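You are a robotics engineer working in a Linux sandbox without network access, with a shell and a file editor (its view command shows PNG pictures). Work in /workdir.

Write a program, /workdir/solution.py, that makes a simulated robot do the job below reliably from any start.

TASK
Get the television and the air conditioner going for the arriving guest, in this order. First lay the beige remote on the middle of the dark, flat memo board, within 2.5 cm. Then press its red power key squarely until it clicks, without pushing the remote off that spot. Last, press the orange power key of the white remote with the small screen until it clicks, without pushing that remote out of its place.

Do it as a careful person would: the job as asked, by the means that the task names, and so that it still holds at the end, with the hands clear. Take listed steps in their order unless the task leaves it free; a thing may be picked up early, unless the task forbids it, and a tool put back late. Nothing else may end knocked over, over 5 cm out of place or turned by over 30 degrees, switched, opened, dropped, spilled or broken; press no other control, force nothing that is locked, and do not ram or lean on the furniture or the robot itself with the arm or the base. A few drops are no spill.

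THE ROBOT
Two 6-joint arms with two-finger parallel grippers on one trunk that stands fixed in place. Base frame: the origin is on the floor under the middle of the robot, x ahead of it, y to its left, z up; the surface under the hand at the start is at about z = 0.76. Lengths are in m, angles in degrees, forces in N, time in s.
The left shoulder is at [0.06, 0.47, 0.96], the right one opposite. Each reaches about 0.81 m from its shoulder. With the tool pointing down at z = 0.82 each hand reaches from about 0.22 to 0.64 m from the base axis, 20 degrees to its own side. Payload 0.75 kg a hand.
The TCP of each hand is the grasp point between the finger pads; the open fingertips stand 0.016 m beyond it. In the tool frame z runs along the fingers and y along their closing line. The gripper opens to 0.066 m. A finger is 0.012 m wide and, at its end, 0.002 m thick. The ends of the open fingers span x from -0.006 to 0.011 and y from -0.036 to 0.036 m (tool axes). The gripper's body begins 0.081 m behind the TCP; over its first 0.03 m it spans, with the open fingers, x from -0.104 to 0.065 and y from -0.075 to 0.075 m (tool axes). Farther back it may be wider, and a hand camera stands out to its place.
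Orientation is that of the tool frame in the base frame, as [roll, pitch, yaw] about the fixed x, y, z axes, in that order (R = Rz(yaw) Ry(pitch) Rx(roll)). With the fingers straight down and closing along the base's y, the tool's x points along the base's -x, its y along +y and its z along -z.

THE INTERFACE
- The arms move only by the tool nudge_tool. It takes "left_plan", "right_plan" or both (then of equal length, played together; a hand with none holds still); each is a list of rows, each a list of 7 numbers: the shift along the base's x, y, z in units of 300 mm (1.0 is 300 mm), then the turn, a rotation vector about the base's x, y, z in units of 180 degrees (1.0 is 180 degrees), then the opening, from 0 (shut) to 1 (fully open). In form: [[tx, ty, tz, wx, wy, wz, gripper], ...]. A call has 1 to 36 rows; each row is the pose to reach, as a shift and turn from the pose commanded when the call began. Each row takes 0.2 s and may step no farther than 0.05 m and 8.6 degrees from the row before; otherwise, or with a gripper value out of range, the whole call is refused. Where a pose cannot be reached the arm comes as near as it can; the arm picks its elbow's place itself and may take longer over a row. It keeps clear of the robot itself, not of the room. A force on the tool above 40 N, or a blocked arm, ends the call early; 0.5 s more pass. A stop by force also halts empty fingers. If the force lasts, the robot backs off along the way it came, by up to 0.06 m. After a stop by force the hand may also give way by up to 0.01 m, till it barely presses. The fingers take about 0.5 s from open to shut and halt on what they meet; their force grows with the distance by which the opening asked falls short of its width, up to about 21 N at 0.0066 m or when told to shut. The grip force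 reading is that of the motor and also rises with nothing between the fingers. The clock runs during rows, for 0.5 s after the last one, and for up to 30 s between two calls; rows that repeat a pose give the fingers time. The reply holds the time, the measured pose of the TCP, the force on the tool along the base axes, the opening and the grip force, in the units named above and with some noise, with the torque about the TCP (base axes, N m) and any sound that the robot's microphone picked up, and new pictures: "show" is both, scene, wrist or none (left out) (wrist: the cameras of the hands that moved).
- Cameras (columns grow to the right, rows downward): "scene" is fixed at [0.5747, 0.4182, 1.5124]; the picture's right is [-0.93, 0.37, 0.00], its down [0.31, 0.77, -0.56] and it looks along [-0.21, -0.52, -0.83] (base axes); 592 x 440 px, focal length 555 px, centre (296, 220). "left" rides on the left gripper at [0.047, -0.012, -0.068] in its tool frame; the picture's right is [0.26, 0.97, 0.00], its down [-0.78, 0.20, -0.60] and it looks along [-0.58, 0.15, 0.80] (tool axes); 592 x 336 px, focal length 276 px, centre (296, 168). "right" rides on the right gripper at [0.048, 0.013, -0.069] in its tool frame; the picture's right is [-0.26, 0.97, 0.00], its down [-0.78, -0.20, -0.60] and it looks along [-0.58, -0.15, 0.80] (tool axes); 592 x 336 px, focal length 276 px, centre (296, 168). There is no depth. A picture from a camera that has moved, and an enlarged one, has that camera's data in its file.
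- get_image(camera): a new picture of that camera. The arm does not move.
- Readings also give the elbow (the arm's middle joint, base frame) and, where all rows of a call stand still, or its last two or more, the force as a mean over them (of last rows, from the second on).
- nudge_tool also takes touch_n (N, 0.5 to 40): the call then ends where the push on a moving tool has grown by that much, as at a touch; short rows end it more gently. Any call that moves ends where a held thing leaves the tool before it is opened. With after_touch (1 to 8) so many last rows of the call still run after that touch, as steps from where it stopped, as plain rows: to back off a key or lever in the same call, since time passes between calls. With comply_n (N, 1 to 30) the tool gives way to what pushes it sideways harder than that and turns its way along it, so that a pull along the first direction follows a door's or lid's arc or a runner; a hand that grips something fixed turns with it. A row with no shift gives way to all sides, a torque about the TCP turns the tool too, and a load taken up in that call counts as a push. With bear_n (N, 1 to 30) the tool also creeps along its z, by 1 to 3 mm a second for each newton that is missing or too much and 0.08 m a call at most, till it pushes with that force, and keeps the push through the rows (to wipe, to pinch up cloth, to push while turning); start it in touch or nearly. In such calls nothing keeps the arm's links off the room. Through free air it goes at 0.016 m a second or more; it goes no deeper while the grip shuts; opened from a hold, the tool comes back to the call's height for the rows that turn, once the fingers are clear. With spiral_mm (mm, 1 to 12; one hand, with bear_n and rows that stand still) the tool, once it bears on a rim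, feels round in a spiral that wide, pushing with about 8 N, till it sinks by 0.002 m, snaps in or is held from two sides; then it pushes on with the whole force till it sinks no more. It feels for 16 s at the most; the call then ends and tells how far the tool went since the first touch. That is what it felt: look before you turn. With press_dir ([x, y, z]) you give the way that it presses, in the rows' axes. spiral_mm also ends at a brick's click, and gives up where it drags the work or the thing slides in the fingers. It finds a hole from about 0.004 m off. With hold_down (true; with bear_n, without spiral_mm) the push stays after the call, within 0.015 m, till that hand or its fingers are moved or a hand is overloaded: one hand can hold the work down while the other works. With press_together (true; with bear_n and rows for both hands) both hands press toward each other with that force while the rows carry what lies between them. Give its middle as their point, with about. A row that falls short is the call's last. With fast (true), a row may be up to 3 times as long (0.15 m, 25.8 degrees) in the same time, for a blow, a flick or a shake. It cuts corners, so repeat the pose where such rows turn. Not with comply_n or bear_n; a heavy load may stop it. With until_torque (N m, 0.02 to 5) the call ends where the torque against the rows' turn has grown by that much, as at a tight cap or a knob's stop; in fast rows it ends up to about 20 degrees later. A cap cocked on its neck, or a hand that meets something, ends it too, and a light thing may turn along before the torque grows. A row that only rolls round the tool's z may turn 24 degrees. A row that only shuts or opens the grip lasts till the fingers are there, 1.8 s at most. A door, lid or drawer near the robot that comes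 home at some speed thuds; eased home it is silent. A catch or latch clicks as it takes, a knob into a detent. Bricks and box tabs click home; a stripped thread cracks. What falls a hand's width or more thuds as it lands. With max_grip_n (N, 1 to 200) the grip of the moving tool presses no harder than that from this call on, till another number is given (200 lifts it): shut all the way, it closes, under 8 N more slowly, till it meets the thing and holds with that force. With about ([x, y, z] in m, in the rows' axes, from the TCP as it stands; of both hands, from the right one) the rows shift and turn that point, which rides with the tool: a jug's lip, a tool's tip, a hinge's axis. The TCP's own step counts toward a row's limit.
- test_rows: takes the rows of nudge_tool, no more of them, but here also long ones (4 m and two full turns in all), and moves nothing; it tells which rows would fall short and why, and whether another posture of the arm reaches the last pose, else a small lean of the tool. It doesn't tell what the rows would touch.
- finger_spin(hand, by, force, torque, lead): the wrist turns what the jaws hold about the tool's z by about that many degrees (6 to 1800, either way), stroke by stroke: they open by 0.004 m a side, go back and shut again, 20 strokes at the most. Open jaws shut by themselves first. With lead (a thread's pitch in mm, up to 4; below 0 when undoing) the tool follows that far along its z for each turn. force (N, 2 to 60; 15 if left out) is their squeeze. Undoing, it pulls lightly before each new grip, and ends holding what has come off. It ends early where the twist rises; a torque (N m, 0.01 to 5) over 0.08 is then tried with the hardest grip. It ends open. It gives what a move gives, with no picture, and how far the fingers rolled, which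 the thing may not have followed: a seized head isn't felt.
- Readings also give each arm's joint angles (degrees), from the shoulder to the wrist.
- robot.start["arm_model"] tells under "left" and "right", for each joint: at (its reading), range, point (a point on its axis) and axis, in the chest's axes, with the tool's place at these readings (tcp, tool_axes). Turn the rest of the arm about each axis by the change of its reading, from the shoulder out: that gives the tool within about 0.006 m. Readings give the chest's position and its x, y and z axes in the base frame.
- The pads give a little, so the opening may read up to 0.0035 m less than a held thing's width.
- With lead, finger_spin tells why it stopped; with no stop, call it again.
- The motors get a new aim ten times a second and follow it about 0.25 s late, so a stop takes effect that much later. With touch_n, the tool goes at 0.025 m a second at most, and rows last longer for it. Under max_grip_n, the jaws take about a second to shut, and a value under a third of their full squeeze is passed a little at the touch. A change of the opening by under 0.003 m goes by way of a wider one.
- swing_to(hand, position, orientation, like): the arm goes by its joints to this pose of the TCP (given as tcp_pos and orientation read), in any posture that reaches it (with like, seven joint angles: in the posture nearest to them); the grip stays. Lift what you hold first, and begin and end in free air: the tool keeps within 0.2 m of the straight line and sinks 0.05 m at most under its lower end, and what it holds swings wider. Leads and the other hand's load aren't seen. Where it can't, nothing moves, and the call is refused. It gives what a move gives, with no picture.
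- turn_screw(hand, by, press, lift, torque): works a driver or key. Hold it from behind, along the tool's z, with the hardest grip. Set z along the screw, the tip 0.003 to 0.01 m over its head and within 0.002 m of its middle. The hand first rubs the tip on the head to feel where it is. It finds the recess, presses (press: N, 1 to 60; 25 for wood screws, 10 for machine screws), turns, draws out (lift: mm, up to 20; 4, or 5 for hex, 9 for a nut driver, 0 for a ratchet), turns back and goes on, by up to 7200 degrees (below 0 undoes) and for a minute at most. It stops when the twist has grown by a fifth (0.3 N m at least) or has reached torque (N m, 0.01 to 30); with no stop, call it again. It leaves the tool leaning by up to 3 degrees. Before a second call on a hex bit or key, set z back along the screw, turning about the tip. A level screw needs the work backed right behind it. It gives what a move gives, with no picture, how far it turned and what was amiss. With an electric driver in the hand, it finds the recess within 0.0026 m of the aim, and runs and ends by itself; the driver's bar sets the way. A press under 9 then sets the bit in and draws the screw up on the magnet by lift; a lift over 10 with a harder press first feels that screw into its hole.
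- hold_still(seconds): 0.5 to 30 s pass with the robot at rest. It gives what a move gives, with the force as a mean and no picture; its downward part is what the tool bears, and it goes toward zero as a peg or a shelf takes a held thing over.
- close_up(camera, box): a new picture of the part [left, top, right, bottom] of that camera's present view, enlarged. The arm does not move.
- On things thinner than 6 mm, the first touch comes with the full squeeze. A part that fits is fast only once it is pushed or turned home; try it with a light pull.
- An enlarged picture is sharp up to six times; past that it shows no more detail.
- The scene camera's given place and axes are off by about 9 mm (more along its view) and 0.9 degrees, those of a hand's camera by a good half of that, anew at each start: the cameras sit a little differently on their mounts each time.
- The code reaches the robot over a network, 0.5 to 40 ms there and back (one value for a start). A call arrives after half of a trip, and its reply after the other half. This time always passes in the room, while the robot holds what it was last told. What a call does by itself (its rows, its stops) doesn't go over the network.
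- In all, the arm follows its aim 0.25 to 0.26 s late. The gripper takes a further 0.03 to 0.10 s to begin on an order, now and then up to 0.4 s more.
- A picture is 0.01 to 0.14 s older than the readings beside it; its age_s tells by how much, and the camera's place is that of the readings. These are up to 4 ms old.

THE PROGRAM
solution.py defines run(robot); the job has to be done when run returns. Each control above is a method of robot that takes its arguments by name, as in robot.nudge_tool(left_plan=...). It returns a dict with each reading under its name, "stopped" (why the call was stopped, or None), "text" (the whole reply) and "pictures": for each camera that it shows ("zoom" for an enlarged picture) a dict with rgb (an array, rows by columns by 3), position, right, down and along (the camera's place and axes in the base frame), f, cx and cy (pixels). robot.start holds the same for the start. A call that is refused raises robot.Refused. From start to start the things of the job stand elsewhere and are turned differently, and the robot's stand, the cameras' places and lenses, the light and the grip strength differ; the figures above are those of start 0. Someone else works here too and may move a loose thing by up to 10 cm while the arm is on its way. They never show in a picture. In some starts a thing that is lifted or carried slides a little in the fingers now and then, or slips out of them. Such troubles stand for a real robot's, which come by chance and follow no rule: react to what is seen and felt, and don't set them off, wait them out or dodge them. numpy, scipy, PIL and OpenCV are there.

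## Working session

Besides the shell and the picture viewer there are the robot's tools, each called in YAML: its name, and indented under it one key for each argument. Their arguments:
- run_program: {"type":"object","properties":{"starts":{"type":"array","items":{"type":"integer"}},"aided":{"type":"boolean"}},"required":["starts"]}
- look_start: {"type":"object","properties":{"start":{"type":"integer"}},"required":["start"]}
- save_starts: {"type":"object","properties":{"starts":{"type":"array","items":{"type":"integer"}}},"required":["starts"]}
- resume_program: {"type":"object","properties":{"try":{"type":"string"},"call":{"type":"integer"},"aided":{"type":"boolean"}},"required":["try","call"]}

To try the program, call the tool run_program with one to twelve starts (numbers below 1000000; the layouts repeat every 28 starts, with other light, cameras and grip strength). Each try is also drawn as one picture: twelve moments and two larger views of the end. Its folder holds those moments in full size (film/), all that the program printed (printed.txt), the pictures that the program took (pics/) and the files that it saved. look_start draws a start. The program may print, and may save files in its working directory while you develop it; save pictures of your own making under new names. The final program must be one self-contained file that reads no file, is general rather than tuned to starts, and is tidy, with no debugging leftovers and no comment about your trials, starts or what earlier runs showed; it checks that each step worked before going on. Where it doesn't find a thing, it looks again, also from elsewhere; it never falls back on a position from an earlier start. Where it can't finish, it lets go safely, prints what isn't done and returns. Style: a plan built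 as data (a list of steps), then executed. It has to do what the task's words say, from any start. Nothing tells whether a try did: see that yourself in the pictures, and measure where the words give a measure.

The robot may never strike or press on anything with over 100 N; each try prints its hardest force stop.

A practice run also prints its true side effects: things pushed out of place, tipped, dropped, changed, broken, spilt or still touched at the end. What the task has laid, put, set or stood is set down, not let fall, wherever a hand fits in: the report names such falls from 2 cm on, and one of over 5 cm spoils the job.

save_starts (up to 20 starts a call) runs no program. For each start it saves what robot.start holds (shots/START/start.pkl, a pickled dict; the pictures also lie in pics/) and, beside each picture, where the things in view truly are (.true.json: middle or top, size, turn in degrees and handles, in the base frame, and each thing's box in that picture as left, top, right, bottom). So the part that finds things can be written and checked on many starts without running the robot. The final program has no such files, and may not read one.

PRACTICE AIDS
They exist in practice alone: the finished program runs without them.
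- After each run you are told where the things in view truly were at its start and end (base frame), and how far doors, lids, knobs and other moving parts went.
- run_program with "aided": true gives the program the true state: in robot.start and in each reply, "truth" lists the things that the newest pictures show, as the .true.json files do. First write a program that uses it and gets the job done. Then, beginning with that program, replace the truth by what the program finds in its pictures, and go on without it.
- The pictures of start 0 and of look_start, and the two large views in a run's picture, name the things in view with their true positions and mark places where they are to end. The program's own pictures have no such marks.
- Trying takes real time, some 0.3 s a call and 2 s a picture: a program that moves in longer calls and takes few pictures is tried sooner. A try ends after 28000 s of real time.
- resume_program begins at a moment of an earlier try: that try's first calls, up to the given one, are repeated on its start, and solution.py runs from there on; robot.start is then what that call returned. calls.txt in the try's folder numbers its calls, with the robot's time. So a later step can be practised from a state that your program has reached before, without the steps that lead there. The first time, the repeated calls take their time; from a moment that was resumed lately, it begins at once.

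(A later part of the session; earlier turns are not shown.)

```bash
cd /workdir; ls; wc -l src/*.py; cat dev/mk.sh; cat src/a_base.py src/e_arm.py
```

```text
dev
m1.png
pics
runs
shots
solution.py
src
src_ctx2
src_ctx3
start0
  128 src/a_base.py
  108 src/b_models.py
  150 src/c_vision.py
  219 src/d_search.py
  232 src/e_arm.py
  315 src/f_plan.py
  322 src/g_job.py
 1474 total
#!/bin/sh
cd /workdir
if [ "$1" = final ]; then cat src/*.py > solution.py; else cat src/*.py dev/tail.py > solution.py; fi
python3 -c "import solution" && wc -l solution.py; rm -rf __pycache__
"""Lay the beige remote on the memo board, press its power key, then press the white remote's.

The scene camera finds the things and the obstacles. The hand cameras, calibrated on their own
fingertips, guide every grasp, set-down and key press. Lengths are in m, angles in rad.
"""
from contextlib import suppress
from copy import copy
from dataclasses import dataclass, field
from functools import partial
from itertools import product

import cv2
import numpy as np
from scipy.spatial.transform import Rotation

DEG = np.pi / 180
UP = np.array([0.0, 0.0, 1.0])

DESK_Z = 0.76
DESK_MIDDLE = np.array([0.52, 0.0, DESK_Z])
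WALL_HEIGHT, WALL_THICKNESS = 0.123, 0.02  # the upstand between the robot and the desk
MAP_CELL = 0.004

OPEN = 0.066
STRADDLE = 0.046  # the narrowest opening that still passes over the beige remote
TRAVEL_Z = 1.02  # clears everything on the desk
STANDOFF = 0.085  # height over its goal from which a hand comes down
CARRY_HEIGHT = 0.026
KEY_STROKE = 0.015  # how far beyond a key's top the soft arm is aimed, for a push of about 10 N
AMPLE = 0.03  # more clearance than this is no gain
REGRASP_COST = 12
MAX_ATTEMPTS = 24


class Setback(Exception):
    """A step did not work out; it may be tried again after a fresh look."""


class GiveUp(Exception):
    """The job cannot be finished safely."""


# ---------------------------------------------------------------- poses (4 x 4 matrices)

def make_pose(position=(0, 0, 0), turn=(0, 0, 0)):
    """Pose(s) from position(s) and rotation vector(s)."""
    position, turn = np.broadcast_arrays(np.asarray(position, float), np.asarray(turn, float))
    pose = np.zeros(position.shape[:-1] + (4, 4))
    matrices = Rotation.from_rotvec(turn.reshape(-1, 3).copy()).as_matrix()
    pose[..., :3, :3] = matrices.reshape(position.shape + (3,))
    pose[..., :3, 3] = position
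    pose[..., 3, 3] = 1
    return pose


def turn_about(axis, angle):
    i, j = {"x": (1, 2), "y": (2, 0), "z": (0, 1)}[axis]
    pose = np.tile(np.eye(4), np.shape(angle) + (1, 1))
    pose[..., i, i] = pose[..., j, j] = np.cos(angle)
    pose[..., j, i] = np.sin(angle)
    pose[..., i, j] = -pose[..., j, i]
    return pose


def flat_pose(x, y, z, yaw):
    return shifted(turn_about("z", yaw), np.stack(np.broadcast_arrays(x, y, z), -1))


def transform(pose, points):
    return np.asarray(points) @ np.swapaxes(pose[..., :3, :3], -1, -2) + pose[..., None, :3, 3]


def point_of(pose, point):
    return pose[..., :3, :3] @ np.asarray(point, float) + pose[..., :3, 3]


def adjusted(pose, change):
    """The pose shifted by change[:3] and turned about its own origin by change[3:], in base axes."""
    return shifted(turned(pose, Rotation.from_rotvec(change[3:]).as_matrix()), change[:3])


def difference(pose, other):
    """The change with which adjusted() takes other to pose."""
    turn = Rotation.from_matrix(pose[:3, :3] @ other[:3, :3].T).as_rotvec()
    return np.r_[pose[:3, 3] - other[:3, 3], turn]


def line(start, goal, step=0.015):
    """Poses at even steps along the straight way from start to goal."""
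    change = difference(goal, start)
    count = int(max(np.linalg.norm(change[:3]), 0.15 * np.linalg.norm(change[3:])) / step) + 1
    return np.array([adjusted(start, change * (k + 1) / count) for k in range(count)])


def shifted(pose, shift):
    change = np.zeros(np.shape(shift)[:-1] + (4, 4))
    change[..., :3, 3] = shift
    return pose + change


def turned(pose, rotation):
    """The pose(s) turned about their own origins by a rotation matrix in base axes."""
    result = pose.copy()
    result[..., :3, :3] = rotation @ pose[..., :3, :3]
    return result


def yaw_of(pose):
    return np.arctan2(pose[..., 1, 0], pose[..., 0, 0])


def levelled(pose, z):
    return flat_pose(pose[0, 3], pose[1, 3], z, yaw_of(pose))


def wrapped(angle):
    return (angle + np.pi) % (2 * np.pi) - np.pi


def gap_between(pose, other):
    """Level distance between the origins."""
    return np.linalg.norm(pose[..., :2, 3] - other[..., :2, 3], axis=-1)


def grid(*axes):
    """All combinations of these values, as one flat array for each axis."""
    return [axis.ravel() for axis in np.meshgrid(*axes)]



# ---------------------------------------------------------------- the arms

class Arm:
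    """One arm with its camera. Its poses are those of the tool, in the room as the scene camera sees it.

    Joints: swing of the waist, tilt of the upper arm, bend of the elbow, roll of the forearm,
    pitch of the wrist, spin of the hand.
    """
    LOW = np.array([-170, -80, 24, -95, 10, -174]) * DEG
    HIGH = np.array([170, 90, 170, 95, 126, 174]) * DEG
    PLAY = np.array([0.13, 1.3, 0.35, 0.17, 0.12, 0.17]) * DEG  # friction holds a joint this far off its aim
    USUAL_SAG = np.array([0, -0.95, 0, 0, 0.25, 0]) * DEG  # a joint's aim minus its angle, apart from the play
    PARKED = np.array([0, -32, 109, 0, 103, 0]) * DEG
    STRETCHED = 40 * DEG  # with less bend in the elbow, friction alone may read as a force that stops the arm
    BRACE = 0.7  # share of its play by which the resting elbow leans the way that the shoulder works
    TILT = np.eye(6)[1]

    def __init__(self, robot, side):
        self.robot, self.side = robot, side
        model = robot.start["arm_model"][side]
        corners = np.array([model["point"][1], model["point"][3], model["point"][5], model["tcp"]])
        self.shoulder = corners[0] + robot.start["chest position"]
        self.links = np.linalg.norm(np.diff(corners, axis=0), axis=1)
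        self.shift, self.bias = np.zeros(3), np.eye(3)  # from the tool as read to the tool as seen
        self.clicks = 0
        self.take_in(robot.start)
        self.opening = OPEN
        self.aim, self.sag, self.way = self.joints + self.USUAL_SAG, self.USUAL_SAG, np.zeros(6)
        self.given_mount = np.linalg.inv(self.reading) @ camera_pose(robot.start["pictures"][side])
        self.mount = self.given_mount

    # Readings and kinematics

    def take_in(self, reply):
        turn = Rotation.from_euler("xyz", reply[self.side + "_orientation"], degrees=True).as_rotvec()
        self.reading = make_pose(reply[self.side + "_tcp_pos"], turn)
        self.width = reply[self.side + "_gripper_width"]
        self.listen(reply)

    def listen(self, reply):
        self.clicks += str(reply.get("heard")).count("click")

    @property
    def pose(self):
        return shifted(turned(self.reading, self.bias), self.shift)

    @property
    def joints(self):
        return self.joints_for(self.pose)

    def joints_for(self, poses):
        upper, fore, hand = self.links
        poses = turned(poses, self.bias.T)
        x, y, z = np.moveaxis(point_of(poses, (0, 0, -hand)) - self.shift - self.shoulder, -1, 0)
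        bend = np.arccos(np.clip((x * x + y * y + z * z - upper ** 2 - fore ** 2) / (2 * upper * fore), -1, 1))
        tilt = np.arctan2(np.hypot(x, y), z) - np.arctan2(fore * np.sin(bend), upper + fore * np.cos(bend))
        swing = np.arctan2(y, x)
        wrist = turn_about("y", -tilt - bend) @ turn_about("z", -swing) @ poses
        return np.stack([swing, tilt, bend, np.arctan2(wrist[..., 1, 2], wrist[..., 0, 2]),
                         np.arccos(np.clip(wrist[..., 2, 2], -1, 1)),
                         np.arctan2(wrist[..., 2, 1], -wrist[..., 2, 0])], -1)

    def frames_at(self, joints):
        """The frame at the far end of each joint's link."""
        frames = [make_pose(self.shoulder + self.shift)]
        for axis, angle, link in zip("zyyzyz", np.moveaxis(joints, -1, 0), (0, *self.links[:2], 0, 0, self.links[2])):
            frames.append(frames[-1] @ turn_about(axis, angle) @ make_pose(link * UP))
        return frames[1:]

    def pose_at(self, joints):
        return turned(self.frames_at(joints)[-1], self.bias)

    def leeway(self, poses):
        """How far the joints stay from the nearest end of their usable ranges."""
        joints = self.joints_for(poses)
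        return np.minimum(joints - self.LOW, self.HIGH - joints).min(-1)

    def reach(self, poses):
        return np.linalg.norm(poses[..., :2, 3] - (self.shoulder + self.shift)[:2], axis=-1)

    def holds(self, width):
        return self.opening == 0 and abs(self.width - width) < 0.007

    # The camera

    def photograph(self):
        reply = self.robot.get_image(camera=self.side)
        self.listen(reply)
        return reply["pictures"][self.side]

    def view(self):
        view = View(self.photograph(), self.pose @ self.mount)
        for side in (1, -1):
            view.hide(transform(self.pose, finger(self.width, side, WHOLE_FINGER)), 4)
        return view

    def calibrate(self):
        """Find where the camera sits from where it shows the open fingertips."""
        pictures = self.robot.start["pictures"][self.side], self.photograph()
        views = [View(picture, self.given_mount) for picture in pictures]
        fit = max((fit_outlines(views, fingertips(self.width), make_pose((x, y, 0)), [0.008] * 3 + [0.01] * 3, 0.005)
                   for x, y in product(np.linspace(-0.012, 0.012, 5), repeat=2)), key=lambda fit: fit.matched.sum())
        if fit.share() < 0.6:
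            raise Setback(f"the {self.side} camera doesn't show its fingers clearly")
        self.mount = np.linalg.inv(fit.pose) @ self.given_mount

    def anchor(self, seen, known):
        """Correct the readings so that a thing seen at one pose stands at its known pose."""
        tool = known @ np.linalg.inv(seen) @ self.pose
        self.bias = tool[:3, :3] @ self.reading[:3, :3].T
        self.shift = tool[:3, 3] - self.reading[:3, 3]

    # Moving

    def send(self, aims, pace=0.02, retries=2):
        """Lead the motors' aim through these joint angles, pace metres to a row at most."""
        rows = [self.aim]
        for aim in aims:
            step = difference(self.pose_at(aim), self.pose_at(rows[-1]))
            count = max(np.linalg.norm(step[:3]) / pace, np.linalg.norm(step[3:]) / min(6 * pace, 7 * DEG),
                        np.abs(aim - rows[-1]).max() / (7 * DEG))
            rows += list(np.linspace(rows[-1], aim, int(count) + 2)[1:])
        rows = rows[1:] + [rows[-1]] * 2
        for first in range(0, len(rows), 24):
            batch = rows[first:first + 24]
            start, *poses = self.frames_at(np.array([self.aim, *batch]))[-1]
            plan = [[*(difference(pose, start) / np.repeat([0.3, np.pi], 3)).tolist(), self.opening / OPEN]
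                    for pose in poses]
            reply = self.robot.nudge_tool(**{self.side + "_plan": plan}, show="none")
            self.take_in(reply)
            self.aim = batch[-1]
            if reply["stopped"]:
                self.aim = self.joints
                if retries and self.joints[2] < self.STRETCHED and "force" in reply["stopped"]:
                    reached = np.linalg.norm(rows - self.joints - self.sag, axis=1).argmin()
                    return self.send(rows[reached:], pace, retries - 1)
                self.way = np.zeros(6)
                raise Setback(f"the {self.side} arm was stopped: {reply['stopped']}")

    def follow(self, path, pace=0.02):
        """Move through these joint angles, leading each joint by its play and its sag."""
        aims, last = [], self.joints
        for joints in path:
            way = np.where(np.abs(joints - last) > 0.03 * DEG, np.sign(joints - last), self.way)
            if np.any(way[1:3] != self.way[1:3]):
                aims.append(last + self.sag + way * self.PLAY)
            aims.append(joints + self.sag + way * self.PLAY)
            self.way, last = way, joints
        self.send(aims, pace)
        self.learn_sag()

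    def learn_sag(self):
        self.sag = self.aim - self.joints - self.way * self.PLAY

    def glide(self, goal, pace=0.02):
        """Move the tool to goal along a straight line."""
        self.follow(self.joints_for(line(self.pose, goal)), pace)

    def travel(self, joints):
        """Rise above everything on the desk, cross over and come down at these joint angles."""
        path = np.linspace(self.joints, joints, 9)
        for _ in range(3):
            poses = self.pose_at(path)
            path = path - np.outer(np.maximum(TRAVEL_Z - poses[:, 2, 3], 0) / self.reach(poses), self.TILT)
        self.follow(path, 0.04)
        if path[-1, 1] < joints[1]:
            self.follow([joints], 0.025)

    def park(self):
        if np.abs(self.joints - self.PARKED).max() > 6 * DEG:
            self.travel(self.PARKED)

    def slopes(self, point):
        """How a point of the tool moves with each joint."""
        return (point_of(self.pose_at(self.joints + 1e-4 * np.eye(6)), point) - point_of(self.pose, point)) / 1e-4

    def steer(self, point, shift):
        """Shift a point of the tool a little, without the elbow and without turning the shoulder back.

        The play of these two would spoil the step.
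        """
        slopes = self.slopes(point) * np.array([1, 1, 0, 1, 1, 0])[:, None]
        step = slopes @ np.linalg.solve(slopes.T @ slopes + 0.001 * np.eye(3), shift)
        step[1] = max(step[1], 0)
        self.follow([self.joints + step], 0.008)

    def landing_error(self, point, goal):
        """By how much a point of the tool would miss goal if the shoulder alone brought it down."""
        down = self.slopes(point)[1]
        offset = goal - point_of(self.pose, point)
        return offset - down * offset[2] / down[2]

    def line_up(self, point, goal, height):
        """Come down to about this height, to a spot from which the shoulder alone takes a point to goal."""
        self.way[2] = self.BRACE
        for _ in range(6):
            error, down = self.landing_error(point, goal), self.slopes(point)[1]
            spare = point_of(self.pose, point)[2] - goal[2] - height
            if spare < (0.002 if np.linalg.norm(error) < 0.0012 else -0.003):
                break
            self.steer(point, 0.9 * error - down / down[2] * np.clip(0.6 * spare, 0, 0.007))

    def bear_down(self, depth, retries=2):
        """Lower the aim by the shoulder alone; the soft joints turn what the tool can't follow into a light push."""
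        before = self.pose[2, 3]
        self.send([self.aim + self.TILT * depth / self.reach(self.pose)], 0.0125, retries)
        return before - self.pose[2, 3]

    def sink(self, depth):
        """Go down by the shoulder alone, until that is done or something bears the tool."""
        floor, lag = self.pose[2, 3] - depth, 0
        while self.pose[2, 3] > floor + 0.0015 and lag < 0.008:
            step = np.clip(0.6 * (self.pose[2, 3] - floor), 0.002, 0.004)
            lag += step - self.bear_down(step)

    def rise(self, height):
        """Go up by the shoulder alone, so that nothing drags or dips on the way."""
        self.way[1:3] = -1, -self.BRACE
        aim = self.joints + self.sag + self.way * self.PLAY - self.TILT * height / self.reach(self.pose)
        self.send([np.r_[self.aim[0], aim[1:3], self.aim[3:]]])
        self.learn_sag()

    def relax(self):
        self.way = np.zeros(6)
        self.send([self.joints + self.sag])

    def set_jaws(self, opening):
        if opening != self.opening:
            self.opening = opening
            self.send([self.aim] * 4)
```

```bash
cd /workdir; cat src/f_plan.py; cat dev/tail.py
```

```text
# ---------------------------------------------------------------- the room and the hand's bulk

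@dataclass
class Block:
    """An upright obstacle with rounded corners; bottom and top are heights above the desk."""
    name: str
    pose: np.ndarray
    length: float
    width: float
    top: float
    bottom: float = -1.0
    radius: float = 0.0

    def distance(self, points):
        local = (points[..., :2] - self.pose[:2, 3]) @ self.pose[:2, :2]
        beyond = np.abs(local) - (self.length / 2 - self.radius, self.width / 2 - self.radius)
        x, y, z = beyond[..., 0], beyond[..., 1], points[..., 2] - DESK_Z
        return corner_distance(corner_distance(x, y) - self.radius, np.maximum(z - self.top, self.bottom - z))


@dataclass
class Clutter(Block):
    """Low things of any shape, given as a map of level distances from them."""
    gaps: np.ndarray = None

    def distance(self, points):
        local = (points[..., :2] - self.pose[:2, 3]) @ self.pose[:2, :2] + (self.length / 2, self.width / 2)
        cells = np.clip(np.round(local / MAP_CELL).astype(int), 0, np.subtract(self.gaps.shape, 1))
        return corner_distance(self.gaps[cells[..., 0], cells[..., 1]], points[..., 2] - DESK_Z - self.top)


def corner_distance(a, b):
    return np.hypot(np.maximum(a, 0), np.maximum(b, 0)) + np.minimum(np.maximum(a, b), 0)


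@dataclass
class Room:
    """What the last survey showed. Blocks are somewhat larger than the things that they stand for."""
    places: dict = field(default_factory=dict)
    blocks: list = field(default_factory=list)
    failures: list = field(default_factory=list)  # tool poses that have led to a setback

    def add_thing(self, thing, pose):
        self.places[thing] = pose
        length, width, height = thing.size
        self.blocks.append(Block(thing.name, pose, length + 0.004, width + 0.004, pose[2, 3] - DESK_Z + height))

    def add_tray(self, pose):
        self.blocks.append(Block("tray", pose, 0.42, 0.28, 0.01))
        for sign in (1, -1):
            self.blocks.append(Block("tray", pose @ make_pose((0, sign * 0.135, 0)), 0.423, 0.02, 0.05))
            self.blocks += [Block("tray", pose @ make_pose((sign * 0.2015, 0, 0)), 0.02, width, top)
                            for width, top in ((0.29, 0.05), (0.235, 0.056), (0.185, 0.062))]

    def add_wall(self, pose, fittings):
        self.blocks.append(Block("wall", pose @ make_pose((-0.04, 0, 0)), 0.1, 2.0, WALL_HEIGHT + 0.008))
        for start, end in fittings:
            middle = pose @ make_pose((0, (start + end) / 2, 0))
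            self.blocks += [Block("wall", middle, 0.04, end - start + 0.01, WALL_HEIGHT + 0.008, 0.03),
                            Block("wall", middle, 0.09, max(end - start - 0.025, 0.03), 0.112, 0.042)]

    def add_bottle(self, pose):
        self.blocks += [Block("bottle", pose, 2 * radius, 2 * radius, top, radius=radius)
                        for radius, top in ((0.038, 0.15), (0.026, 0.188))]

    def add_clutter(self, wall, gaps):
        length, width = np.multiply(gaps.shape, MAP_CELL)
        self.blocks.append(Clutter("clutter", wall @ make_pose((length / 2, 0, 0)), length, width, 0.035, gaps=gaps))

    def without(self, name):
        return Room(self.places, [block for block in self.blocks if block.name != name], self.failures)

    def clearance(self, poses, points, ignore=()):
        """For each pose, how far the points that ride with it stay from all obstacles, up to AMPLE."""
        points = transform(poses, points)
        x, y, z = np.moveaxis(points, -1, 0).astype(np.float32, order="C")
        distance = np.full(x.shape, AMPLE)
        for block in self.blocks:
            if block.name not in ignore:
                reach = np.abs(block.pose[:2, :2]) @ (block.length / 2, block.width / 2) + AMPLE
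                near = ((z < DESK_Z + block.top + AMPLE) & (np.abs(x - block.pose[0, 3]) < reach[0])
                        & (np.abs(y - block.pose[1, 3]) < reach[1]))
                distance[near] = np.minimum(distance[near], block.distance(points[near]))
        return distance.min(-1)


def hand_bulk(opening):
    """Points on the outside of the gripper, in the tool's frame."""
    rise = np.arange(0, 0.087, 0.007)
    rear = np.interp(rise, (0, 0.04, 0.06), (-0.003, -0.018, -0.026))
    front = np.interp(rise, (0, 0.025, 0.06), (0.008, 0.013, 0.029))
    outer = opening / 2 + np.minimum(0.002 + 0.43 * rise, 0.026)
    points = [(x, y, h) for xs in (rear, front) for x, y, h in zip(xs, outer, rise)]
    points += [(x, opening / 2, h) for xs in (rear, front) for x, h in zip(xs[:9:2], rise[:9:2])]  # pads
    points += [(x, y, 0.087) for x in (-0.023, 0.023) for y in (0.05, 0.076)]  # rail
    points += [(x, 0.076, 0.12) for x in (-0.023, 0.023)]
    points += [(x, 0.02, h) for x, h in ((0.045, 0.082), (0.065, 0.082), (0.065, 0.11))]  # camera
    points += [(x, 0.029, h) for x, h in ((-0.065, 0.1), (-0.104, 0.1), (-0.104, 0.135))]  # housing
    points += [(x, 0.045, h) for x in (-0.04, 0.04) for h in (0.15, 0.19, 0.24)]  # wrist
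    return np.array([(x, side * y, 0.016 - h) for x, y, h in points for side in (1, -1)])


def forearm_bulk():
    """Points on the underside of the forearm, in its frame at the wrist."""
    return np.array([(0.03, y, z) for y in (-0.03, 0, 0.03) for z in np.linspace(-0.3, 0, 11)])


def footprint(thing):
    length, width, _ = thing.size
    return np.array([(x, y, 0) for x in np.linspace(-length / 2, length / 2, 9) for y in (-width / 2, width / 2)])


# ---------------------------------------------------------------- choosing grasps, places and ways

def above(poses, height):
    """Poses on the way to these: straight up at first, then back along the fingers."""
    back = -poses[..., :3, 2] / np.maximum(-poses[..., 2:3, 2], 0.7) * [1, 1, 0]
    return shifted(poses, height * UP + max(height - 0.03, 0) * back)


def tightness(clearance):
    return np.where(clearance > 0, 900 * np.maximum(0.012 - clearance, 0), np.inf)


def cost_of_reaching(arm, room, poses, opening, ignore):
    """Infinite where the arm can't come down to a pose; higher where it passes close to something."""
    cost = np.full(poses.shape[:-2], np.inf)
    usable = arm.leeway(poses) > 11 * DEG
    poses = poses[usable]
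    if len(poses):
        joints = arm.joints_for(poses)
        clearance = room.clearance(arm.frames_at(joints)[2], forearm_bulk())
        for height in (0, 0.03, STANDOFF):
            raised = above(poses, height)
            near = room.clearance(raised, hand_bulk(opening), ignore)
            clearance = np.minimum(clearance, np.where(arm.leeway(raised) > 5 * DEG, near, -1))
        cost[usable] = tightness(clearance) + 0.25 * np.maximum(45 - joints[:, 2] / DEG, 0)
        for failure in room.failures:
            is_alike = np.linalg.norm(poses[:, :3, :3] - failure[:3, :3], axis=(1, 2)) < 0.4
            cost[usable] += 5 * (is_alike & (gap_between(poses, failure) < 0.02))
    return cost


def pressing_corner(pose):
    """The lowest spot of the shut fingertips, in the tool's frame."""
    return np.array([0.0065 if pose[2, 0] < 0 else -0.0014, np.clip(-0.008 * pose[2, 1], -0.0015, 0.0015), 0.016])


def pointing_options(rolls):
    """Tool poses with the lowest spot of the shut fingertips at the origin, and their lean and roll in degrees."""
    lean, roll, yaw = grid([-25, -17, -10, *range(10, 45, 4)], rolls, range(0, 360, 15))
    turns = turn_about("z", yaw * DEG) @ turn_about("x", roll * DEG) @ turn_about("y", np.pi - lean * DEG)
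    return shifted(turns, [-point_of(turn, pressing_corner(turn)) for turn in turns]), lean, roll


def choose_presses(arms, room, thing, places, rolls=(0,)):
    """For each place of the thing: the cost, arm and tool pose of the most upright press on its key."""
    options, lean, roll = pointing_options(rolls)
    poses = shifted(options, point_of(places, thing.key)[:, None])
    slant = np.hypot(lean, roll)
    awkward = 0.3 * slant + 2 * np.maximum(slant - 18, 0) + 6 * (lean < 0) + 0.3 * np.abs(roll)
    costs = np.array([cost_of_reaching(arm, room, poses, 0, (thing.name, BOARD.name, "clutter")) + awkward
                      + 1.5 * np.abs(arm.joints_for(poses)[..., 5]) for arm in arms])
    choices = []
    for number in range(len(places)):
        side, turn = np.unravel_index(costs[:, number].argmin(), costs[:, number].shape)
        choices.append((costs[side, number, turn], arms[side], poses[number, turn]))
    return choices


def grasp_options():
    """Tool poses in the beige remote's frame that straddle it, and how awkward each one is."""
    along, lean, roll, flip = grid(np.linspace(-0.04, 0.04, 9), range(-20, 36, 5), (-12, -6, 0, 6, 12), (0, 180))
    turns = turn_about("z", flip * DEG) @ turn_about("x", roll * DEG) @ turn_about("y", np.pi - lean * DEG)
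    tips = transform(turns, [(x, y, 0.016) for x in (-0.0024, 0.0075) for y in (-STRADDLE / 2, STRADDLE / 2)])
    floor = 0.004 - 0.00017 * np.abs(roll)
    shift = np.c_[along - tips[..., 0].mean(1), -tips[..., 1].mean(1), floor - tips[..., 2].min(1)]
    return shifted(turns, shift), 4000 * along ** 2 + 0.005 * lean ** 2 + 0.7 * np.abs(roll) + 3 * (lean < 0)


def touched_at(place):
    """The names of the things that are no obstacles to the fingers when the beige remote lies here."""
    return (TV.name, BOARD.name) if place[2, 3] > DESK_Z else (TV.name,)


def grasp_costs(arm, room, places, grasps):
    return cost_of_reaching(arm, room, places[:, None] @ grasps, STRADDLE, touched_at(places[0]))


def widest_opening(room, place, tool):
    """How far the fingers may open around the beige remote at this place."""
    poses = np.array([tool, above(tool, 0.03)])
    return max([STRADDLE] + [opening for opening in (0.05, 0.055, 0.06)
                             if room.clearance(poses, hand_bulk(opening), touched_at(place)).min() > 0.008])


def resting_places(room):
    """Free spots on the desk where the beige remote can be put down to take it anew."""
    x, y, yaw = grid(np.arange(0.36, 0.62, 0.02), np.arange(-0.3, 0.3, 0.02), range(0, 360, 20))
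    places = flat_pose(x, y, DESK_Z, yaw * DEG)
    clearance = room.clearance(places, footprint(TV), [TV.name])
    return places[clearance > 0.008], 0.5 * tightness(clearance[clearance > 0.008] - 0.006)


def final_places(arms, room):
    """Poses of the beige remote on the middle of the board, and how hard its key is to press in each."""
    board = room.places[BOARD]
    turned = flat_pose(0, 0, BOARD.size[2], np.arange(0, 360, 10) * DEG)
    overhang = np.abs(point_of(turned, TV.key)[:, 1]) - BOARD.size[1] / 2
    places = board @ turned
    cost = np.array([cost for cost, _, _ in choose_presses(arms, room, TV, places)])
    cost += tightness(room.clearance(places, footprint(TV), (TV.name, BOARD.name)))
    return places, cost + 60 * (overhang + 0.045) + 1200 * np.maximum(overhang + 0.005, 0)


def carrying_way(arm, room, grasp, start, goal):
    """The cost and joint angles of the best low way for the held beige remote."""
    share = np.linspace(0, 1, 25)
    bow = np.sin(np.pi * share)[:, None]
    short_turn = wrapped(yaw_of(goal) - yaw_of(start))
    ways, costs = [], []
    for turn, (begin, end), lift, aside in product(
            (short_turn, short_turn - 2 * np.pi * np.sign(short_turn)), ((0, 1), (0, 0.6), (0.4, 1)),
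            (0, 0.022, 0.05), product((-0.04, 0, 0.04), repeat=2)):
        position = np.linspace(start[:3, 3], goal[:3, 3], len(share)) + bow * [*aside, 0]
        yaw = yaw_of(start) + turn * np.clip((share - begin) / (end - begin), 0, 1)
        ways.append(flat_pose(position[:, 0], position[:, 1], DESK_Z + CARRY_HEIGHT + lift, yaw))
        costs.append(50 * np.hypot(*aside) + 9000 * lift ** 2 + 200 * lift + (end - begin < 1) + 2 * abs(turn))
    ways, costs = np.array(ways), np.array(costs)
    joints = arm.joints_for(ways @ grasp)
    usable = (arm.leeway(ways @ grasp).min(1) > 6 * DEG) & (np.abs(np.diff(joints, axis=1)).max((1, 2)) < 1)
    if not usable.any():
        return np.inf, None
    ways, ignore = ways[usable], (TV.name, BOARD.name)
    clearance = np.minimum(room.clearance(ways @ grasp, hand_bulk(TV.size[1]), ignore),
                           room.clearance(ways, footprint(TV), ignore) - 0.005 * bow[:, 0])
    passes_over = room.clearance(ways, footprint(TV) - CARRY_HEIGHT * UP, ignore) < 0
    costs = costs[usable] + (2 * tightness(clearance) + 40 * passes_over).mean(1)
    return costs.min(), ways[costs.argmin()]


@dataclass
class Carry:
    cost: float
    arm: Arm
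    grasp: np.ndarray
    goal: np.ndarray
    is_last: bool
    way: np.ndarray = None


def choose_carry(arms, room):
    """The next move of the beige remote: onto the board, or first to a spot from which that goes better."""
    start = room.places[TV]
    grasps, awkward = grasp_options()
    finals, final_cost = final_places(arms, room)
    rests, rest_cost = resting_places(room)
    onward = np.full(len(rests), np.inf)
    carries, picks = [], {}
    for arm in arms:
        picks[arm] = awkward + grasp_costs(arm, room, start[None], grasps)[0]
        laying = final_cost[:, None] + grasp_costs(arm, room, finals, grasps)
        carries += [Carry(cost, arm, grasps[number], finals[place], True)
                    for cost, place, number in cheapest(laying + picks[arm], 25)]
        numbers = np.argsort(laying.min(0) + awkward)[:40]
        if len(rests):
            costs = grasp_costs(arm, room, rests, grasps[numbers]) + (laying.min(0) + awkward)[numbers]
            onward = np.minimum(onward, costs.min(1))
    useful = np.isfinite(onward)
    for arm in arms if useful.any() else ():
        numbers = np.argsort(picks[arm])[:60]
        costs = grasp_costs(arm, room, rests[useful], grasps[numbers]) + picks[arm][numbers]
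        costs += (REGRASP_COST + onward + rest_cost + 20 * gap_between(rests, start))[useful, None]
        carries += [Carry(cost, arm, grasps[numbers[number]], rests[useful][place], False)
                    for cost, place, number in cheapest(costs, 25)]
    best = Carry(np.inf, None, None, None, False)
    for carry in sorted(carries, key=lambda carry: carry.cost):
        if carry.cost < best.cost - 3:
            cost, carry.way = carrying_way(carry.arm, room, carry.grasp, start, carry.goal)
            carry.cost += cost
            best = min(best, carry, key=lambda carry: carry.cost)
    return best if best.arm else None


def cheapest(costs, count):
    """The rows with the lowest finite costs, each as (cost, row, its best column)."""
    lowest = costs.min(1)
    return [(lowest[row], row, costs[row].argmin()) for row in np.argsort(lowest)[:count] if np.isfinite(lowest[row])]


def choose_push(arms, room):
    """The cost, arm, tool pose and stroke of a push that makes room beside the beige remote.

    The back of one open finger pushes, while the other one stands beyond what the remote lies against.
    """
    start = room.places[TV]
    grasps, awkward = grasp_options()
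    lean, roll, flip = grid(range(-20, 41, 5), (0, 4, 8), (0, 180))
    pushes = [(np.inf, None, None, None)]
    for side, along, length in product((1, -1), np.linspace(-0.06, 0.06, 13), (0.015, 0.02, 0.025)):
        slide = side * length / (1 + (along / 0.04) ** 2)
        pushed = (start @ flat_pose(0, slide, 0, slide * along / 0.04 ** 2))[None]
        after = min((grasp_costs(arm, room, pushed, grasps) + awkward).min() for arm in arms)
        after += tightness(room.clearance(pushed, footprint(TV), touched_at(start))[0] + 0.005)
        turns = turn_about("x", -side * roll * DEG) @ turn_about("z", flip * DEG) @ turn_about("y", np.pi - lean * DEG)
        tips = point_of(turns, FINGER_END) + side * np.sign(turns[:, 1, 1:2]) * turns[:, :3, 1] * OPEN / 2
        poses = start @ shifted(turns, (along, -side * (TV.size[1] / 2 + 0.0055), 0.009) - tips)
        stroke = side * length * start[:3, 1]
        for arm in arms:
            costs = after + 0.1 * np.abs(lean) + 0.3 * roll + sum(
                cost_of_reaching(arm, room, ends, OPEN, touched_at(start)) for ends in (poses, shifted(poses, stroke)))
            pushes.append((costs.min(), arm, poses[costs.argmin()], stroke))
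    return min(pushes, key=lambda push: push[0])


# ==== development harness ====
import pickle as _pk, time as _tm, traceback as _tb
_MM = np.array([1e3] * 3 + [57.3] * 3)
np.set_printoptions(precision=1, suppress=True, linewidth=200)
_L = []
MAX_ATTEMPTS = 12
_real_print = print
def _log(*a): _L.append('[%d %.0f] ' % (len(_R.LOG) - 1, _R.clock) + ' '.join(str(x) for x in a))
def print(*a):
    _log('>>', *a)
    if not str(a[0]).startswith('Next'): _real_print(*a)
class _Rec:
    def __init__(s, robot):
        s._r = robot; s.start = robot.start; s.Refused = robot.Refused; s.LOG = [('start', {}, dict(robot.start))]; s.clock = 0
        s.truth = {t['name']: t for t in robot.start.get('truth', [])}
    def __getattr__(s, n):
        def f(**k):
            r = getattr(s._r, n)(**k); s.LOG.append((n, k, dict(r))); s.truth.update({t['name']: t for t in r.get('truth', [])})
            s.clock = r.get('clock', s.clock)
            if r.get('heard') or r.get('stopped'): _log('   HEARD/STOP', r.get('heard'), r.get('stopped'))
            return r
        return f
_EV = []
def _wrap(owner, name, after):
    old = owner[name] if isinstance(owner, dict) else getattr(owner, name)
    def new(*a, **k):
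        t = _tm.process_time(); r = old(*a, **k); after(r, _tm.process_time() - t, *a, **k); return r
    if isinstance(owner, dict): owner[name] = new
    else: setattr(owner, name, new)
def _F(a): return np.array(next(r for n, k, r in _R.LOG[::-1] if a.side + '_wrist_force' in r)[a.side + '_wrist_force'])
_wrap(Arm, 'anchor', lambda r, t, a, s, k: _log('  anchor', a.side, difference(s, k) * _MM, 'shift', a.shift * 1e3, 'bias', Rotation.from_matrix(a.bias).as_rotvec() * 57.3))
_wrap(Arm, 'glide', lambda r, t, a, g, *x: _log('  glide err', difference(a.pose, g) * _MM, 'F', _F(a)))
_wrap(Arm, 'travel', lambda r, t, a, q: _log('  travel', a.side, 'err', difference(a.pose, a.pose_at(q)) * _MM, 'F', _F(a)))
_wrap(Arm, 'line_up', lambda r, t, a, p, g, h: _log('  lineup', a.landing_error(p, g) * 1e3, 'h %.1f of %.0f' % ((point_of(a.pose, p) - g)[2] * 1e3, h * 1e3)))
_wrap(Arm, 'steer', lambda r, t, a, p, g: _log('    steer', g * 1e3, point_of(a.pose, p) * 1e3))
_wrap(Arm, 'bear_down', lambda r, t, a, d, **k: _log('  bear %.1f' % (r * 1e3), a.pose[:3, 3] * 1e3, 'F', _F(a)))
_wrap(Arm, 'rise', lambda r, t, a, d: _log('  rise', a.pose[:3, 3] * 1e3))
_wrap(Arm, 'set_jaws', lambda r, t, a, o: _log('  jaws', a.side, o, a.width))
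_wrap(Job, 'check_hold', lambda r, t, j, a, h: _log('  hold', difference(r[0], h) * _MM, a.width))
_wrap(Job, 'look_at', lambda r, t, j, a, th, *x: r or _log('  NOT SEEN', th.name))
_bf = best_fit
def best_fit(view, thing, guesses, doubt=0.008, least=20):
    global fit_outlines
    fo = fit_outlines; got = []
    def spy(*a): got.append(fo(*a)); return got[-1]
    fit_outlines = spy
    try: r = _bf(view, thing, guesses, doubt, least)
    finally: fit_outlines = fo
    f = next((f for f in got if f.pose is r), None) or max(got, key=lambda f: f.matched.sum())
    _log('    fit', thing.name, 'OK' if r is not None else 'NO', '%.2f/%d' % (f.share(), f.seen.sum()))
    _EV.append(dict(call=len(_R.LOG) - 1, thing=thing.name, pose=view.pose, hidden=list(view.hidden), guesses=guesses, doubt=doubt, fit=f.pose, ok=r is not None))
    return r
def _survey(r, t, j):
    o = ''
    for th, n, d in ((TV, 'TV remote', -90), (BOARD, 'memo board', 90), (AC, 'air conditioner remote', 90)):
        p = j.room.places[th]; o += ' %s %s %.0f' % (th.name[:5], p[:3, 3] * 1e3, yaw_of(p) / DEG)
        if n in _R.truth: o += ' (err %s)' % ((p[:2, 3] - _R.truth[n]['centre'][:2]) * 1e3)
    _log('SURVEY %.0fs' % t, o, 'gap %.1f' % (1e3 * gap_between(j.room.places[TV], j.room.places[BOARD])), [b.name[0] for b in j.room.blocks].count('b') - 1)
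    _EV.append(dict(call=len(_R.LOG) - 1, room=[dict(vars(b)) for b in j.room.blocks], scene=j.scene_pose))
_wrap(Job, 'survey', _survey)
def _carry(c, t, *a):
    if c is None: return _log('CARRY none')
    g = c.grasp
    _log('CARRY %.0fs %s cost %.0f along %.0f lean %.0f roll %.0f -> %s yaw %.0f lift %.0f last %s' % (t, c.arm.side, c.cost, point_of(g, FINGER_END)[0] * 1e3, np.degrees(np.arccos(-g[2, 2])), np.degrees(np.arcsin(g[2, 1])), c.goal[:2, 3] * 1e3, yaw_of(c.goal) / DEG, (c.way[0, 2, 3] - .76) * 1e3, c.is_last))
_wrap(globals(), 'choose_carry', _carry)
_wrap(globals(), 'choose_push', lambda r, t, *a: _log('PUSH', r[0], r[1] and r[1].side, r[3] is not None and r[3] * 1e3))
_wrap(Job, 'approach', lambda r, t, j, a, th, g, o: _log(' approached', a.side, th.name, 'slant %.0f' % np.degrees(np.arccos(-g[2, 2])), 'joints', a.joints / DEG))
_run = run
def run(robot):
    global _R
    _R = _Rec(robot)
    try: _run(_R)
    except Exception: _log(_tb.format_exc()); raise
    finally:
        open('log.txt', 'w').write('\n'.join(_L) + '\n'); _pk.dump((_R.LOG, _EV), open('log.pkl', 'wb'))
```

```bash
cd /workdir; cat src/g_job.py
```

```text
# ---------------------------------------------------------------- the job

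class Job:
    def __init__(self, robot):
        self.robot = robot
        self.arms = [Arm(robot, side) for side in ("right", "left")]
        self.room = Room()
        self.scene_pose = None
        self.in_scene = []
        self.landmark = None  # the thing by which the hands were aligned, and where it lay
        self.target = None  # the tool pose that the present attempt heads for
        self.clicks = {TV: 0, AC: 0}
        self.screen_is_on = None

    # Looking

    def survey(self):
        """Take the hands out of the way and find where everything is now."""
        self.clear_hands()
        view = View(self.robot.get_image(camera="scene")["pictures"]["scene"], self.scene_pose)
        if self.scene_pose is None:
            self.scene_pose = view.pose = self.true_to_height(view)
        room, seen = Room(failures=self.room.failures), {}
        tray = find_tray(view)
        if tray is not None:
            room.add_tray(tray)
            view.hide(transform(tray, TRAY.parts[0].points))
        for thing in (TV, AC, BOARD):
            seen[thing] = self.locate(view, thing)
            view.hide(transform(seen[thing].pose, thing.parts[0].points))
        for thing in (BOARD, AC, TV):
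            on_board = thing is not BOARD and lies_over(seen[thing].pose, room.places[BOARD], BOARD)
            room.add_thing(thing, put_on_level(seen[thing], thing, DESK_Z + on_board * BOARD.size[2]))
        for bottle in find_bottles(view):
            room.add_bottle(bottle)
            view.hide(transform(bottle, np.vstack([part.points for part in BOTTLE.parts])))
        wall = find_wall(view)
        if wall is None:
            raise Setback("the desk's back wall isn't in view")
        room.add_wall(wall, find_wall_fittings(view, wall))
        room.add_clutter(wall, find_clutter(view, wall))
        self.in_scene = [thing for thing in (BOARD, AC, TV) if seen[thing].view.pose is view.pose]
        self.screen_is_on = screen_is_on(seen[AC])
        self.room = room

    def true_to_height(self, view):
        """The scene camera's pose, raised or lowered until a thing of known size lies on the desk."""
        for thing in (BOARD, TV, AC):
            seen = find_thing(self.robot, "scene", view, thing)
            if seen:
                return shifted(view.pose, (DESK_Z - seen.pose[2, 3]) * UP)
        return view.pose

    def locate(self, view, thing):
        """A sighting of the thing. What the scene camera misses, the hands look for."""
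        seen = find_thing(self.robot, "scene", view, thing)
        for arm in self.arms:
            for aside in (0, 0.2, -0.2):
                if not seen:
                    arm.travel(lookout(arm, DESK_MIDDLE + (0, aside, 0)))
                    seen = find_thing(self.robot, arm.side, arm.view(), thing)
            arm.park()
        if not seen:
            raise Setback(f"the {thing.name} is nowhere to be seen")
        return seen

    def is_aligned(self):
        return self.landmark is not None and gap_between(self.room.places[self.landmark[0]], self.landmark[1]) < 0.008

    def align(self):
        """Let each hand look at a thing that the scene camera sees too, so that all three agree."""
        thing = (self.in_scene + [BOARD])[0]
        known = self.room.places[thing]
        for arm in self.arms:
            arm.set_jaws(OPEN)
            arm.travel(lookout(arm, known[:3, 3]))
            arm.calibrate()
            seen = find_thing(self.robot, arm.side, arm.view(), thing)
            if seen and thing is BOARD and seen.pose[:3, 0] @ known[:3, 0] < 0:
                seen.pose = seen.pose @ turn_about("z", np.pi)
            if not seen or not agree(seen.pose, known, 0.08, 0.04):
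                raise Setback(f"the {arm.side} hand doesn't find the {thing.name}")
            arm.anchor(seen.pose, known)
            arm.park()
        self.landmark = thing, known

    def look_at(self, arm, thing, doubt=0.0, view=None):
        """Correct the arm's readings by where its camera sees the thing; False if that isn't in its place."""
        known = self.room.places[thing]
        offsets = sorted(product(set(np.linspace(-doubt, doubt, 5)), repeat=2), key=np.linalg.norm)
        guesses = [shifted(known, (x, y, 0)) for x, y in offsets]
        seen = best_fit(view or arm.view(), thing, guesses)
        if seen is None or not agree(seen, known, 0.012 + doubt, 0.013):
            return False
        arm.anchor(seen, known)
        return True

    def require_sight(self, arm, thing, doubt=0.0):
        if not self.look_at(arm, thing, doubt):
            self.landmark = None
            raise Setback(f"the {thing.name} isn't where it was")

    # Moving about

    def approach(self, arm, thing, goal, opening):
        """Bring the tool to just above goal, with an eye on the thing."""
        self.target = goal
        arm.set_jaws(opening)
        arm.travel(arm.joints_for(above(goal, STANDOFF)))
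        doubt = 0.0 if self.look_at(arm, thing, 0.012) else 0.012
        for height in (0.05, 0.028):
            arm.glide(above(goal, height))
            self.require_sight(arm, thing, doubt)
            doubt = 0.0

    def take_aim(self, arm, thing, point, goal, height):
        """Hover at this height, sure by a last look that the shoulder alone brings a point of the tool to goal."""
        for spare in (0.006, 0.002, 0, 0):
            arm.line_up(point, goal, height + spare)
            self.require_sight(arm, thing)
            if np.linalg.norm(arm.landing_error(point, goal)) < 0.0015:
                return
        if np.linalg.norm(arm.landing_error(point, goal)) > 0.0025:
            raise Setback(f"the {arm.side} hand doesn't settle over the {thing.name}")

    def reach_beside(self, arm, tool, opening):
        """Bring the open fingers down at the sides of the beige remote."""
        spot = point_of(tool, FINGER_END)
        self.approach(arm, TV, tool, opening)
        self.take_aim(arm, TV, FINGER_END, spot + 0.005 * UP, 0.013)
        arm.sink(point_of(arm.pose, FINGER_END)[2] - spot[2])
        if point_of(arm.pose, FINGER_END)[2] > spot[2] + 0.005:
            raise Setback("the fingers don't get down beside the beige remote")

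    def clear_hands(self):
        for arm in self.arms:
            if arm.pose[2, 3] < DESK_Z + STANDOFF:
                low = arm.pose
                arm.rise(0.025)
                arm.glide(above(low, STANDOFF))
            arm.park()

    # The beige remote's way to the board

    def is_laid(self):
        gap = gap_between(self.room.places[TV], self.room.places[BOARD])
        if self.clicks[TV]:
            return gap < 0.02
        return gap < 0.013 and np.isfinite(self.best_press(TV)[0])

    def move_remote(self):
        """Carry the beige remote to the board, or do what has to come first to that end."""
        for room in (self.room, self.room.without("clutter")):
            carry = choose_carry(self.arms, room)
            if carry:
                return self.carry_remote(carry, room)
        cost, arm, tool, stroke = choose_push(self.arms, room)
        if not np.isfinite(cost):
            raise GiveUp("neither hand can get at the beige remote")
        self.push_remote(arm, tool, stroke)

    def push_remote(self, arm, tool, stroke):
        self.reach_beside(arm, tool, OPEN)
        for share in (0.2, 0.4, 0.6, 0.8, 1, 0.85):
            goal = point_of(tool, FINGER_END) + share * stroke
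            arm.steer(FINGER_END, goal - point_of(arm.pose, FINGER_END))

    def carry_remote(self, carry, room):
        arm, start, goal = carry.arm, room.places[TV], carry.goal
        self.reach_beside(arm, start @ carry.grasp, widest_opening(room, start, start @ carry.grasp))
        way = carry.way @ carry.grasp
        if arm.leeway(way).min() < 2 * DEG:
            raise Setback("seen from close by, this grasp leaves the arm too little reach")
        try:
            arm.set_jaws(0)
            held = self.check_hold(arm, np.linalg.inv(arm.pose) @ start)[0]
            arm.rise(0.015)
            arm.glide(way[0], 0.01)
            held = self.check_hold(arm, held)[0]
            arm.follow(arm.joints_for(way), 0.012)
            held, view = self.check_hold(arm, held)
            if carry.is_last and not self.board_is_below(arm, view):
                arm.follow(arm.joints_for(way[::-1]), 0.012)
                goal = start
            self.set_down(arm, held, goal, goal @ carry.grasp)
        except Setback:
            self.put_down_here(arm)
            raise
        finally:
            arm.set_jaws(widest_opening(room, goal, arm.pose))

    def check_hold(self, arm, held):
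        """Where the beige remote sits in the hand now, and the view past it."""
        if not arm.holds(TV.size[1]):
            raise Setback("the beige remote isn't between the fingers")
        view = arm.view()
        guesses = [arm.pose @ held @ make_pose((slide, 0, 0)) for slide in (0, -0.01, 0.01)]
        seen = best_fit(view, TV, guesses)
        if seen is None:
            raise Setback("the beige remote doesn't sit in the hand as it should")
        view.hide(transform(seen, TV.parts[0].points), 5)
        return np.linalg.inv(arm.pose) @ seen, view

    def board_is_below(self, arm, view):
        """Take bearings on the board, past the held remote; False if the view shows bare desk in its place."""
        if self.look_at(arm, BOARD, 0.022, view):
            return True
        top = np.transpose(grid(*(np.linspace(-0.45, 0.45, 12) * side for side in BOARD.size[:2]), BOARD.size[2]))
        spots = transform(self.room.places[BOARD], top)
        return np.sum(view.shows(spots) & is_mahogany(view.colours(spots))) <= 0.5 * np.sum(view.shows(spots))

    def set_down(self, arm, held, place, planned):
        """Lower the held remote until it rests at this place."""
        level = above(place @ np.linalg.inv(held), 0.011)
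        if arm.leeway(level) < 0 or np.linalg.norm(difference(level, planned)[3:]) > 12 * DEG:
            level = shifted(planned, place[:3, 3] + 0.011 * UP - point_of(planned, held[:3, 3]))
        arm.glide(level, 0.008)
        arm.line_up(held[:3, 3], place[:3, 3], 0.008)
        self.put_down_here(arm)

    def put_down_here(self, arm):
        """Sink until what the hand holds takes its weight, and stop pushing."""
        if arm.holds(TV.size[1]):
            arm.follow([arm.joints + 0.1 * DEG * arm.TILT])
            arm.sink(0.1)
            arm.relax()
        else:
            arm.rise(0.015)

    # The keys

    def best_press(self, thing):
        return choose_presses(self.arms, self.room, thing, self.room.places[thing][None], range(-20, 21, 10))[0]

    def is_switched_on(self, thing):
        """Each click of a power key toggles; the white remote also tells its state on its screen."""
        if thing is AC and self.clicks[AC] and self.screen_is_on is not None:
            return self.screen_is_on
        return self.clicks[thing] % 2 == 1

    def press_key(self, thing):
        """Push the power key home with a corner of the shut fingertips.

        The stroke is brisk and unbroken, since a key that lingers half pressed rattles and toggles twice.
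        """
        cost, arm, tool = self.best_press(thing)
        if not np.isfinite(cost):
            raise GiveUp(f"neither hand can reach the power key of the {thing.name}")
        corner, key = pressing_corner(tool), point_of(self.room.places[thing], thing.key)
        self.approach(arm, thing, tool, 0)
        before = arm.clicks
        try:
            self.take_aim(arm, thing, corner, key, 0.01)
            arm.bear_down(point_of(arm.pose, corner)[2] - key[2] + KEY_STROKE, retries=0)
        finally:
            with suppress(Setback):
                arm.rise(0.025)
            self.clicks[thing] += arm.clicks - before
        if arm.clicks == before:
            raise Setback(f"the power key of the {thing.name} didn't click")


def agree(seen, known, level_limit, height_limit):
    change = difference(seen, known)
    return (np.hypot(*change[:2]) < level_limit and abs(change[2]) < height_limit
            and np.linalg.norm(change[3:]) < 14 * DEG)


def lies_over(pose, place, thing):
    return np.all(np.abs(point_of(np.linalg.inv(place), pose[:3, 3])[:2]) < np.divide(thing.size[:2], 2))


def lookout(arm, point):
    """Joint angles at which the hand's camera looks at this point from above everything."""
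    base = arm.shoulder + arm.shift
    x, y, _ = point - base
    out = make_pose((np.clip(np.hypot(x, y) - 0.15, 0.25, 0.51), 0, 0)) @ turn_about("y", np.pi)
    return arm.joints_for(flat_pose(base[0], base[1], TRAVEL_Z, np.arctan2(y, x)) @ out)


@dataclass
class Step:
    aim: str
    is_done: callable
    attempt: callable


PLAN = [
    Step("align the hands with the scene camera", Job.is_aligned, Job.align),
    Step("lay the beige remote on the middle of the memo board", Job.is_laid, Job.move_remote),
    Step("press the red power key of the beige remote",
         partial(Job.is_switched_on, thing=TV), partial(Job.press_key, thing=TV)),
    Step("press the orange power key of the white remote",
         partial(Job.is_switched_on, thing=AC), partial(Job.press_key, thing=AC)),
]


def run(robot):
    """After every attempt, look afresh and go on with the first step that isn't done."""
    job, left = Job(robot), PLAN
    for _ in range(MAX_ATTEMPTS):
        try:
            job.survey()
            left = [step for step in PLAN if not step.is_done(job)]
            if not left:
                print("Done: the beige remote lies on the memo board and both power keys have clicked.")
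                return
            print("Next:", left[0].aim)
            job.target = None
            left[0].attempt(job)
        except (Setback, robot.Refused) as trouble:
            print("Setback:", trouble)
            if job.target is not None:
                job.room.failures.append(job.target)
        except GiveUp as reason:
            print("Giving up:", reason)
            break
    with suppress(Setback, robot.Refused):
        job.clear_hands()
    print("Not done:", "; ".join(step.aim for step in left))
```

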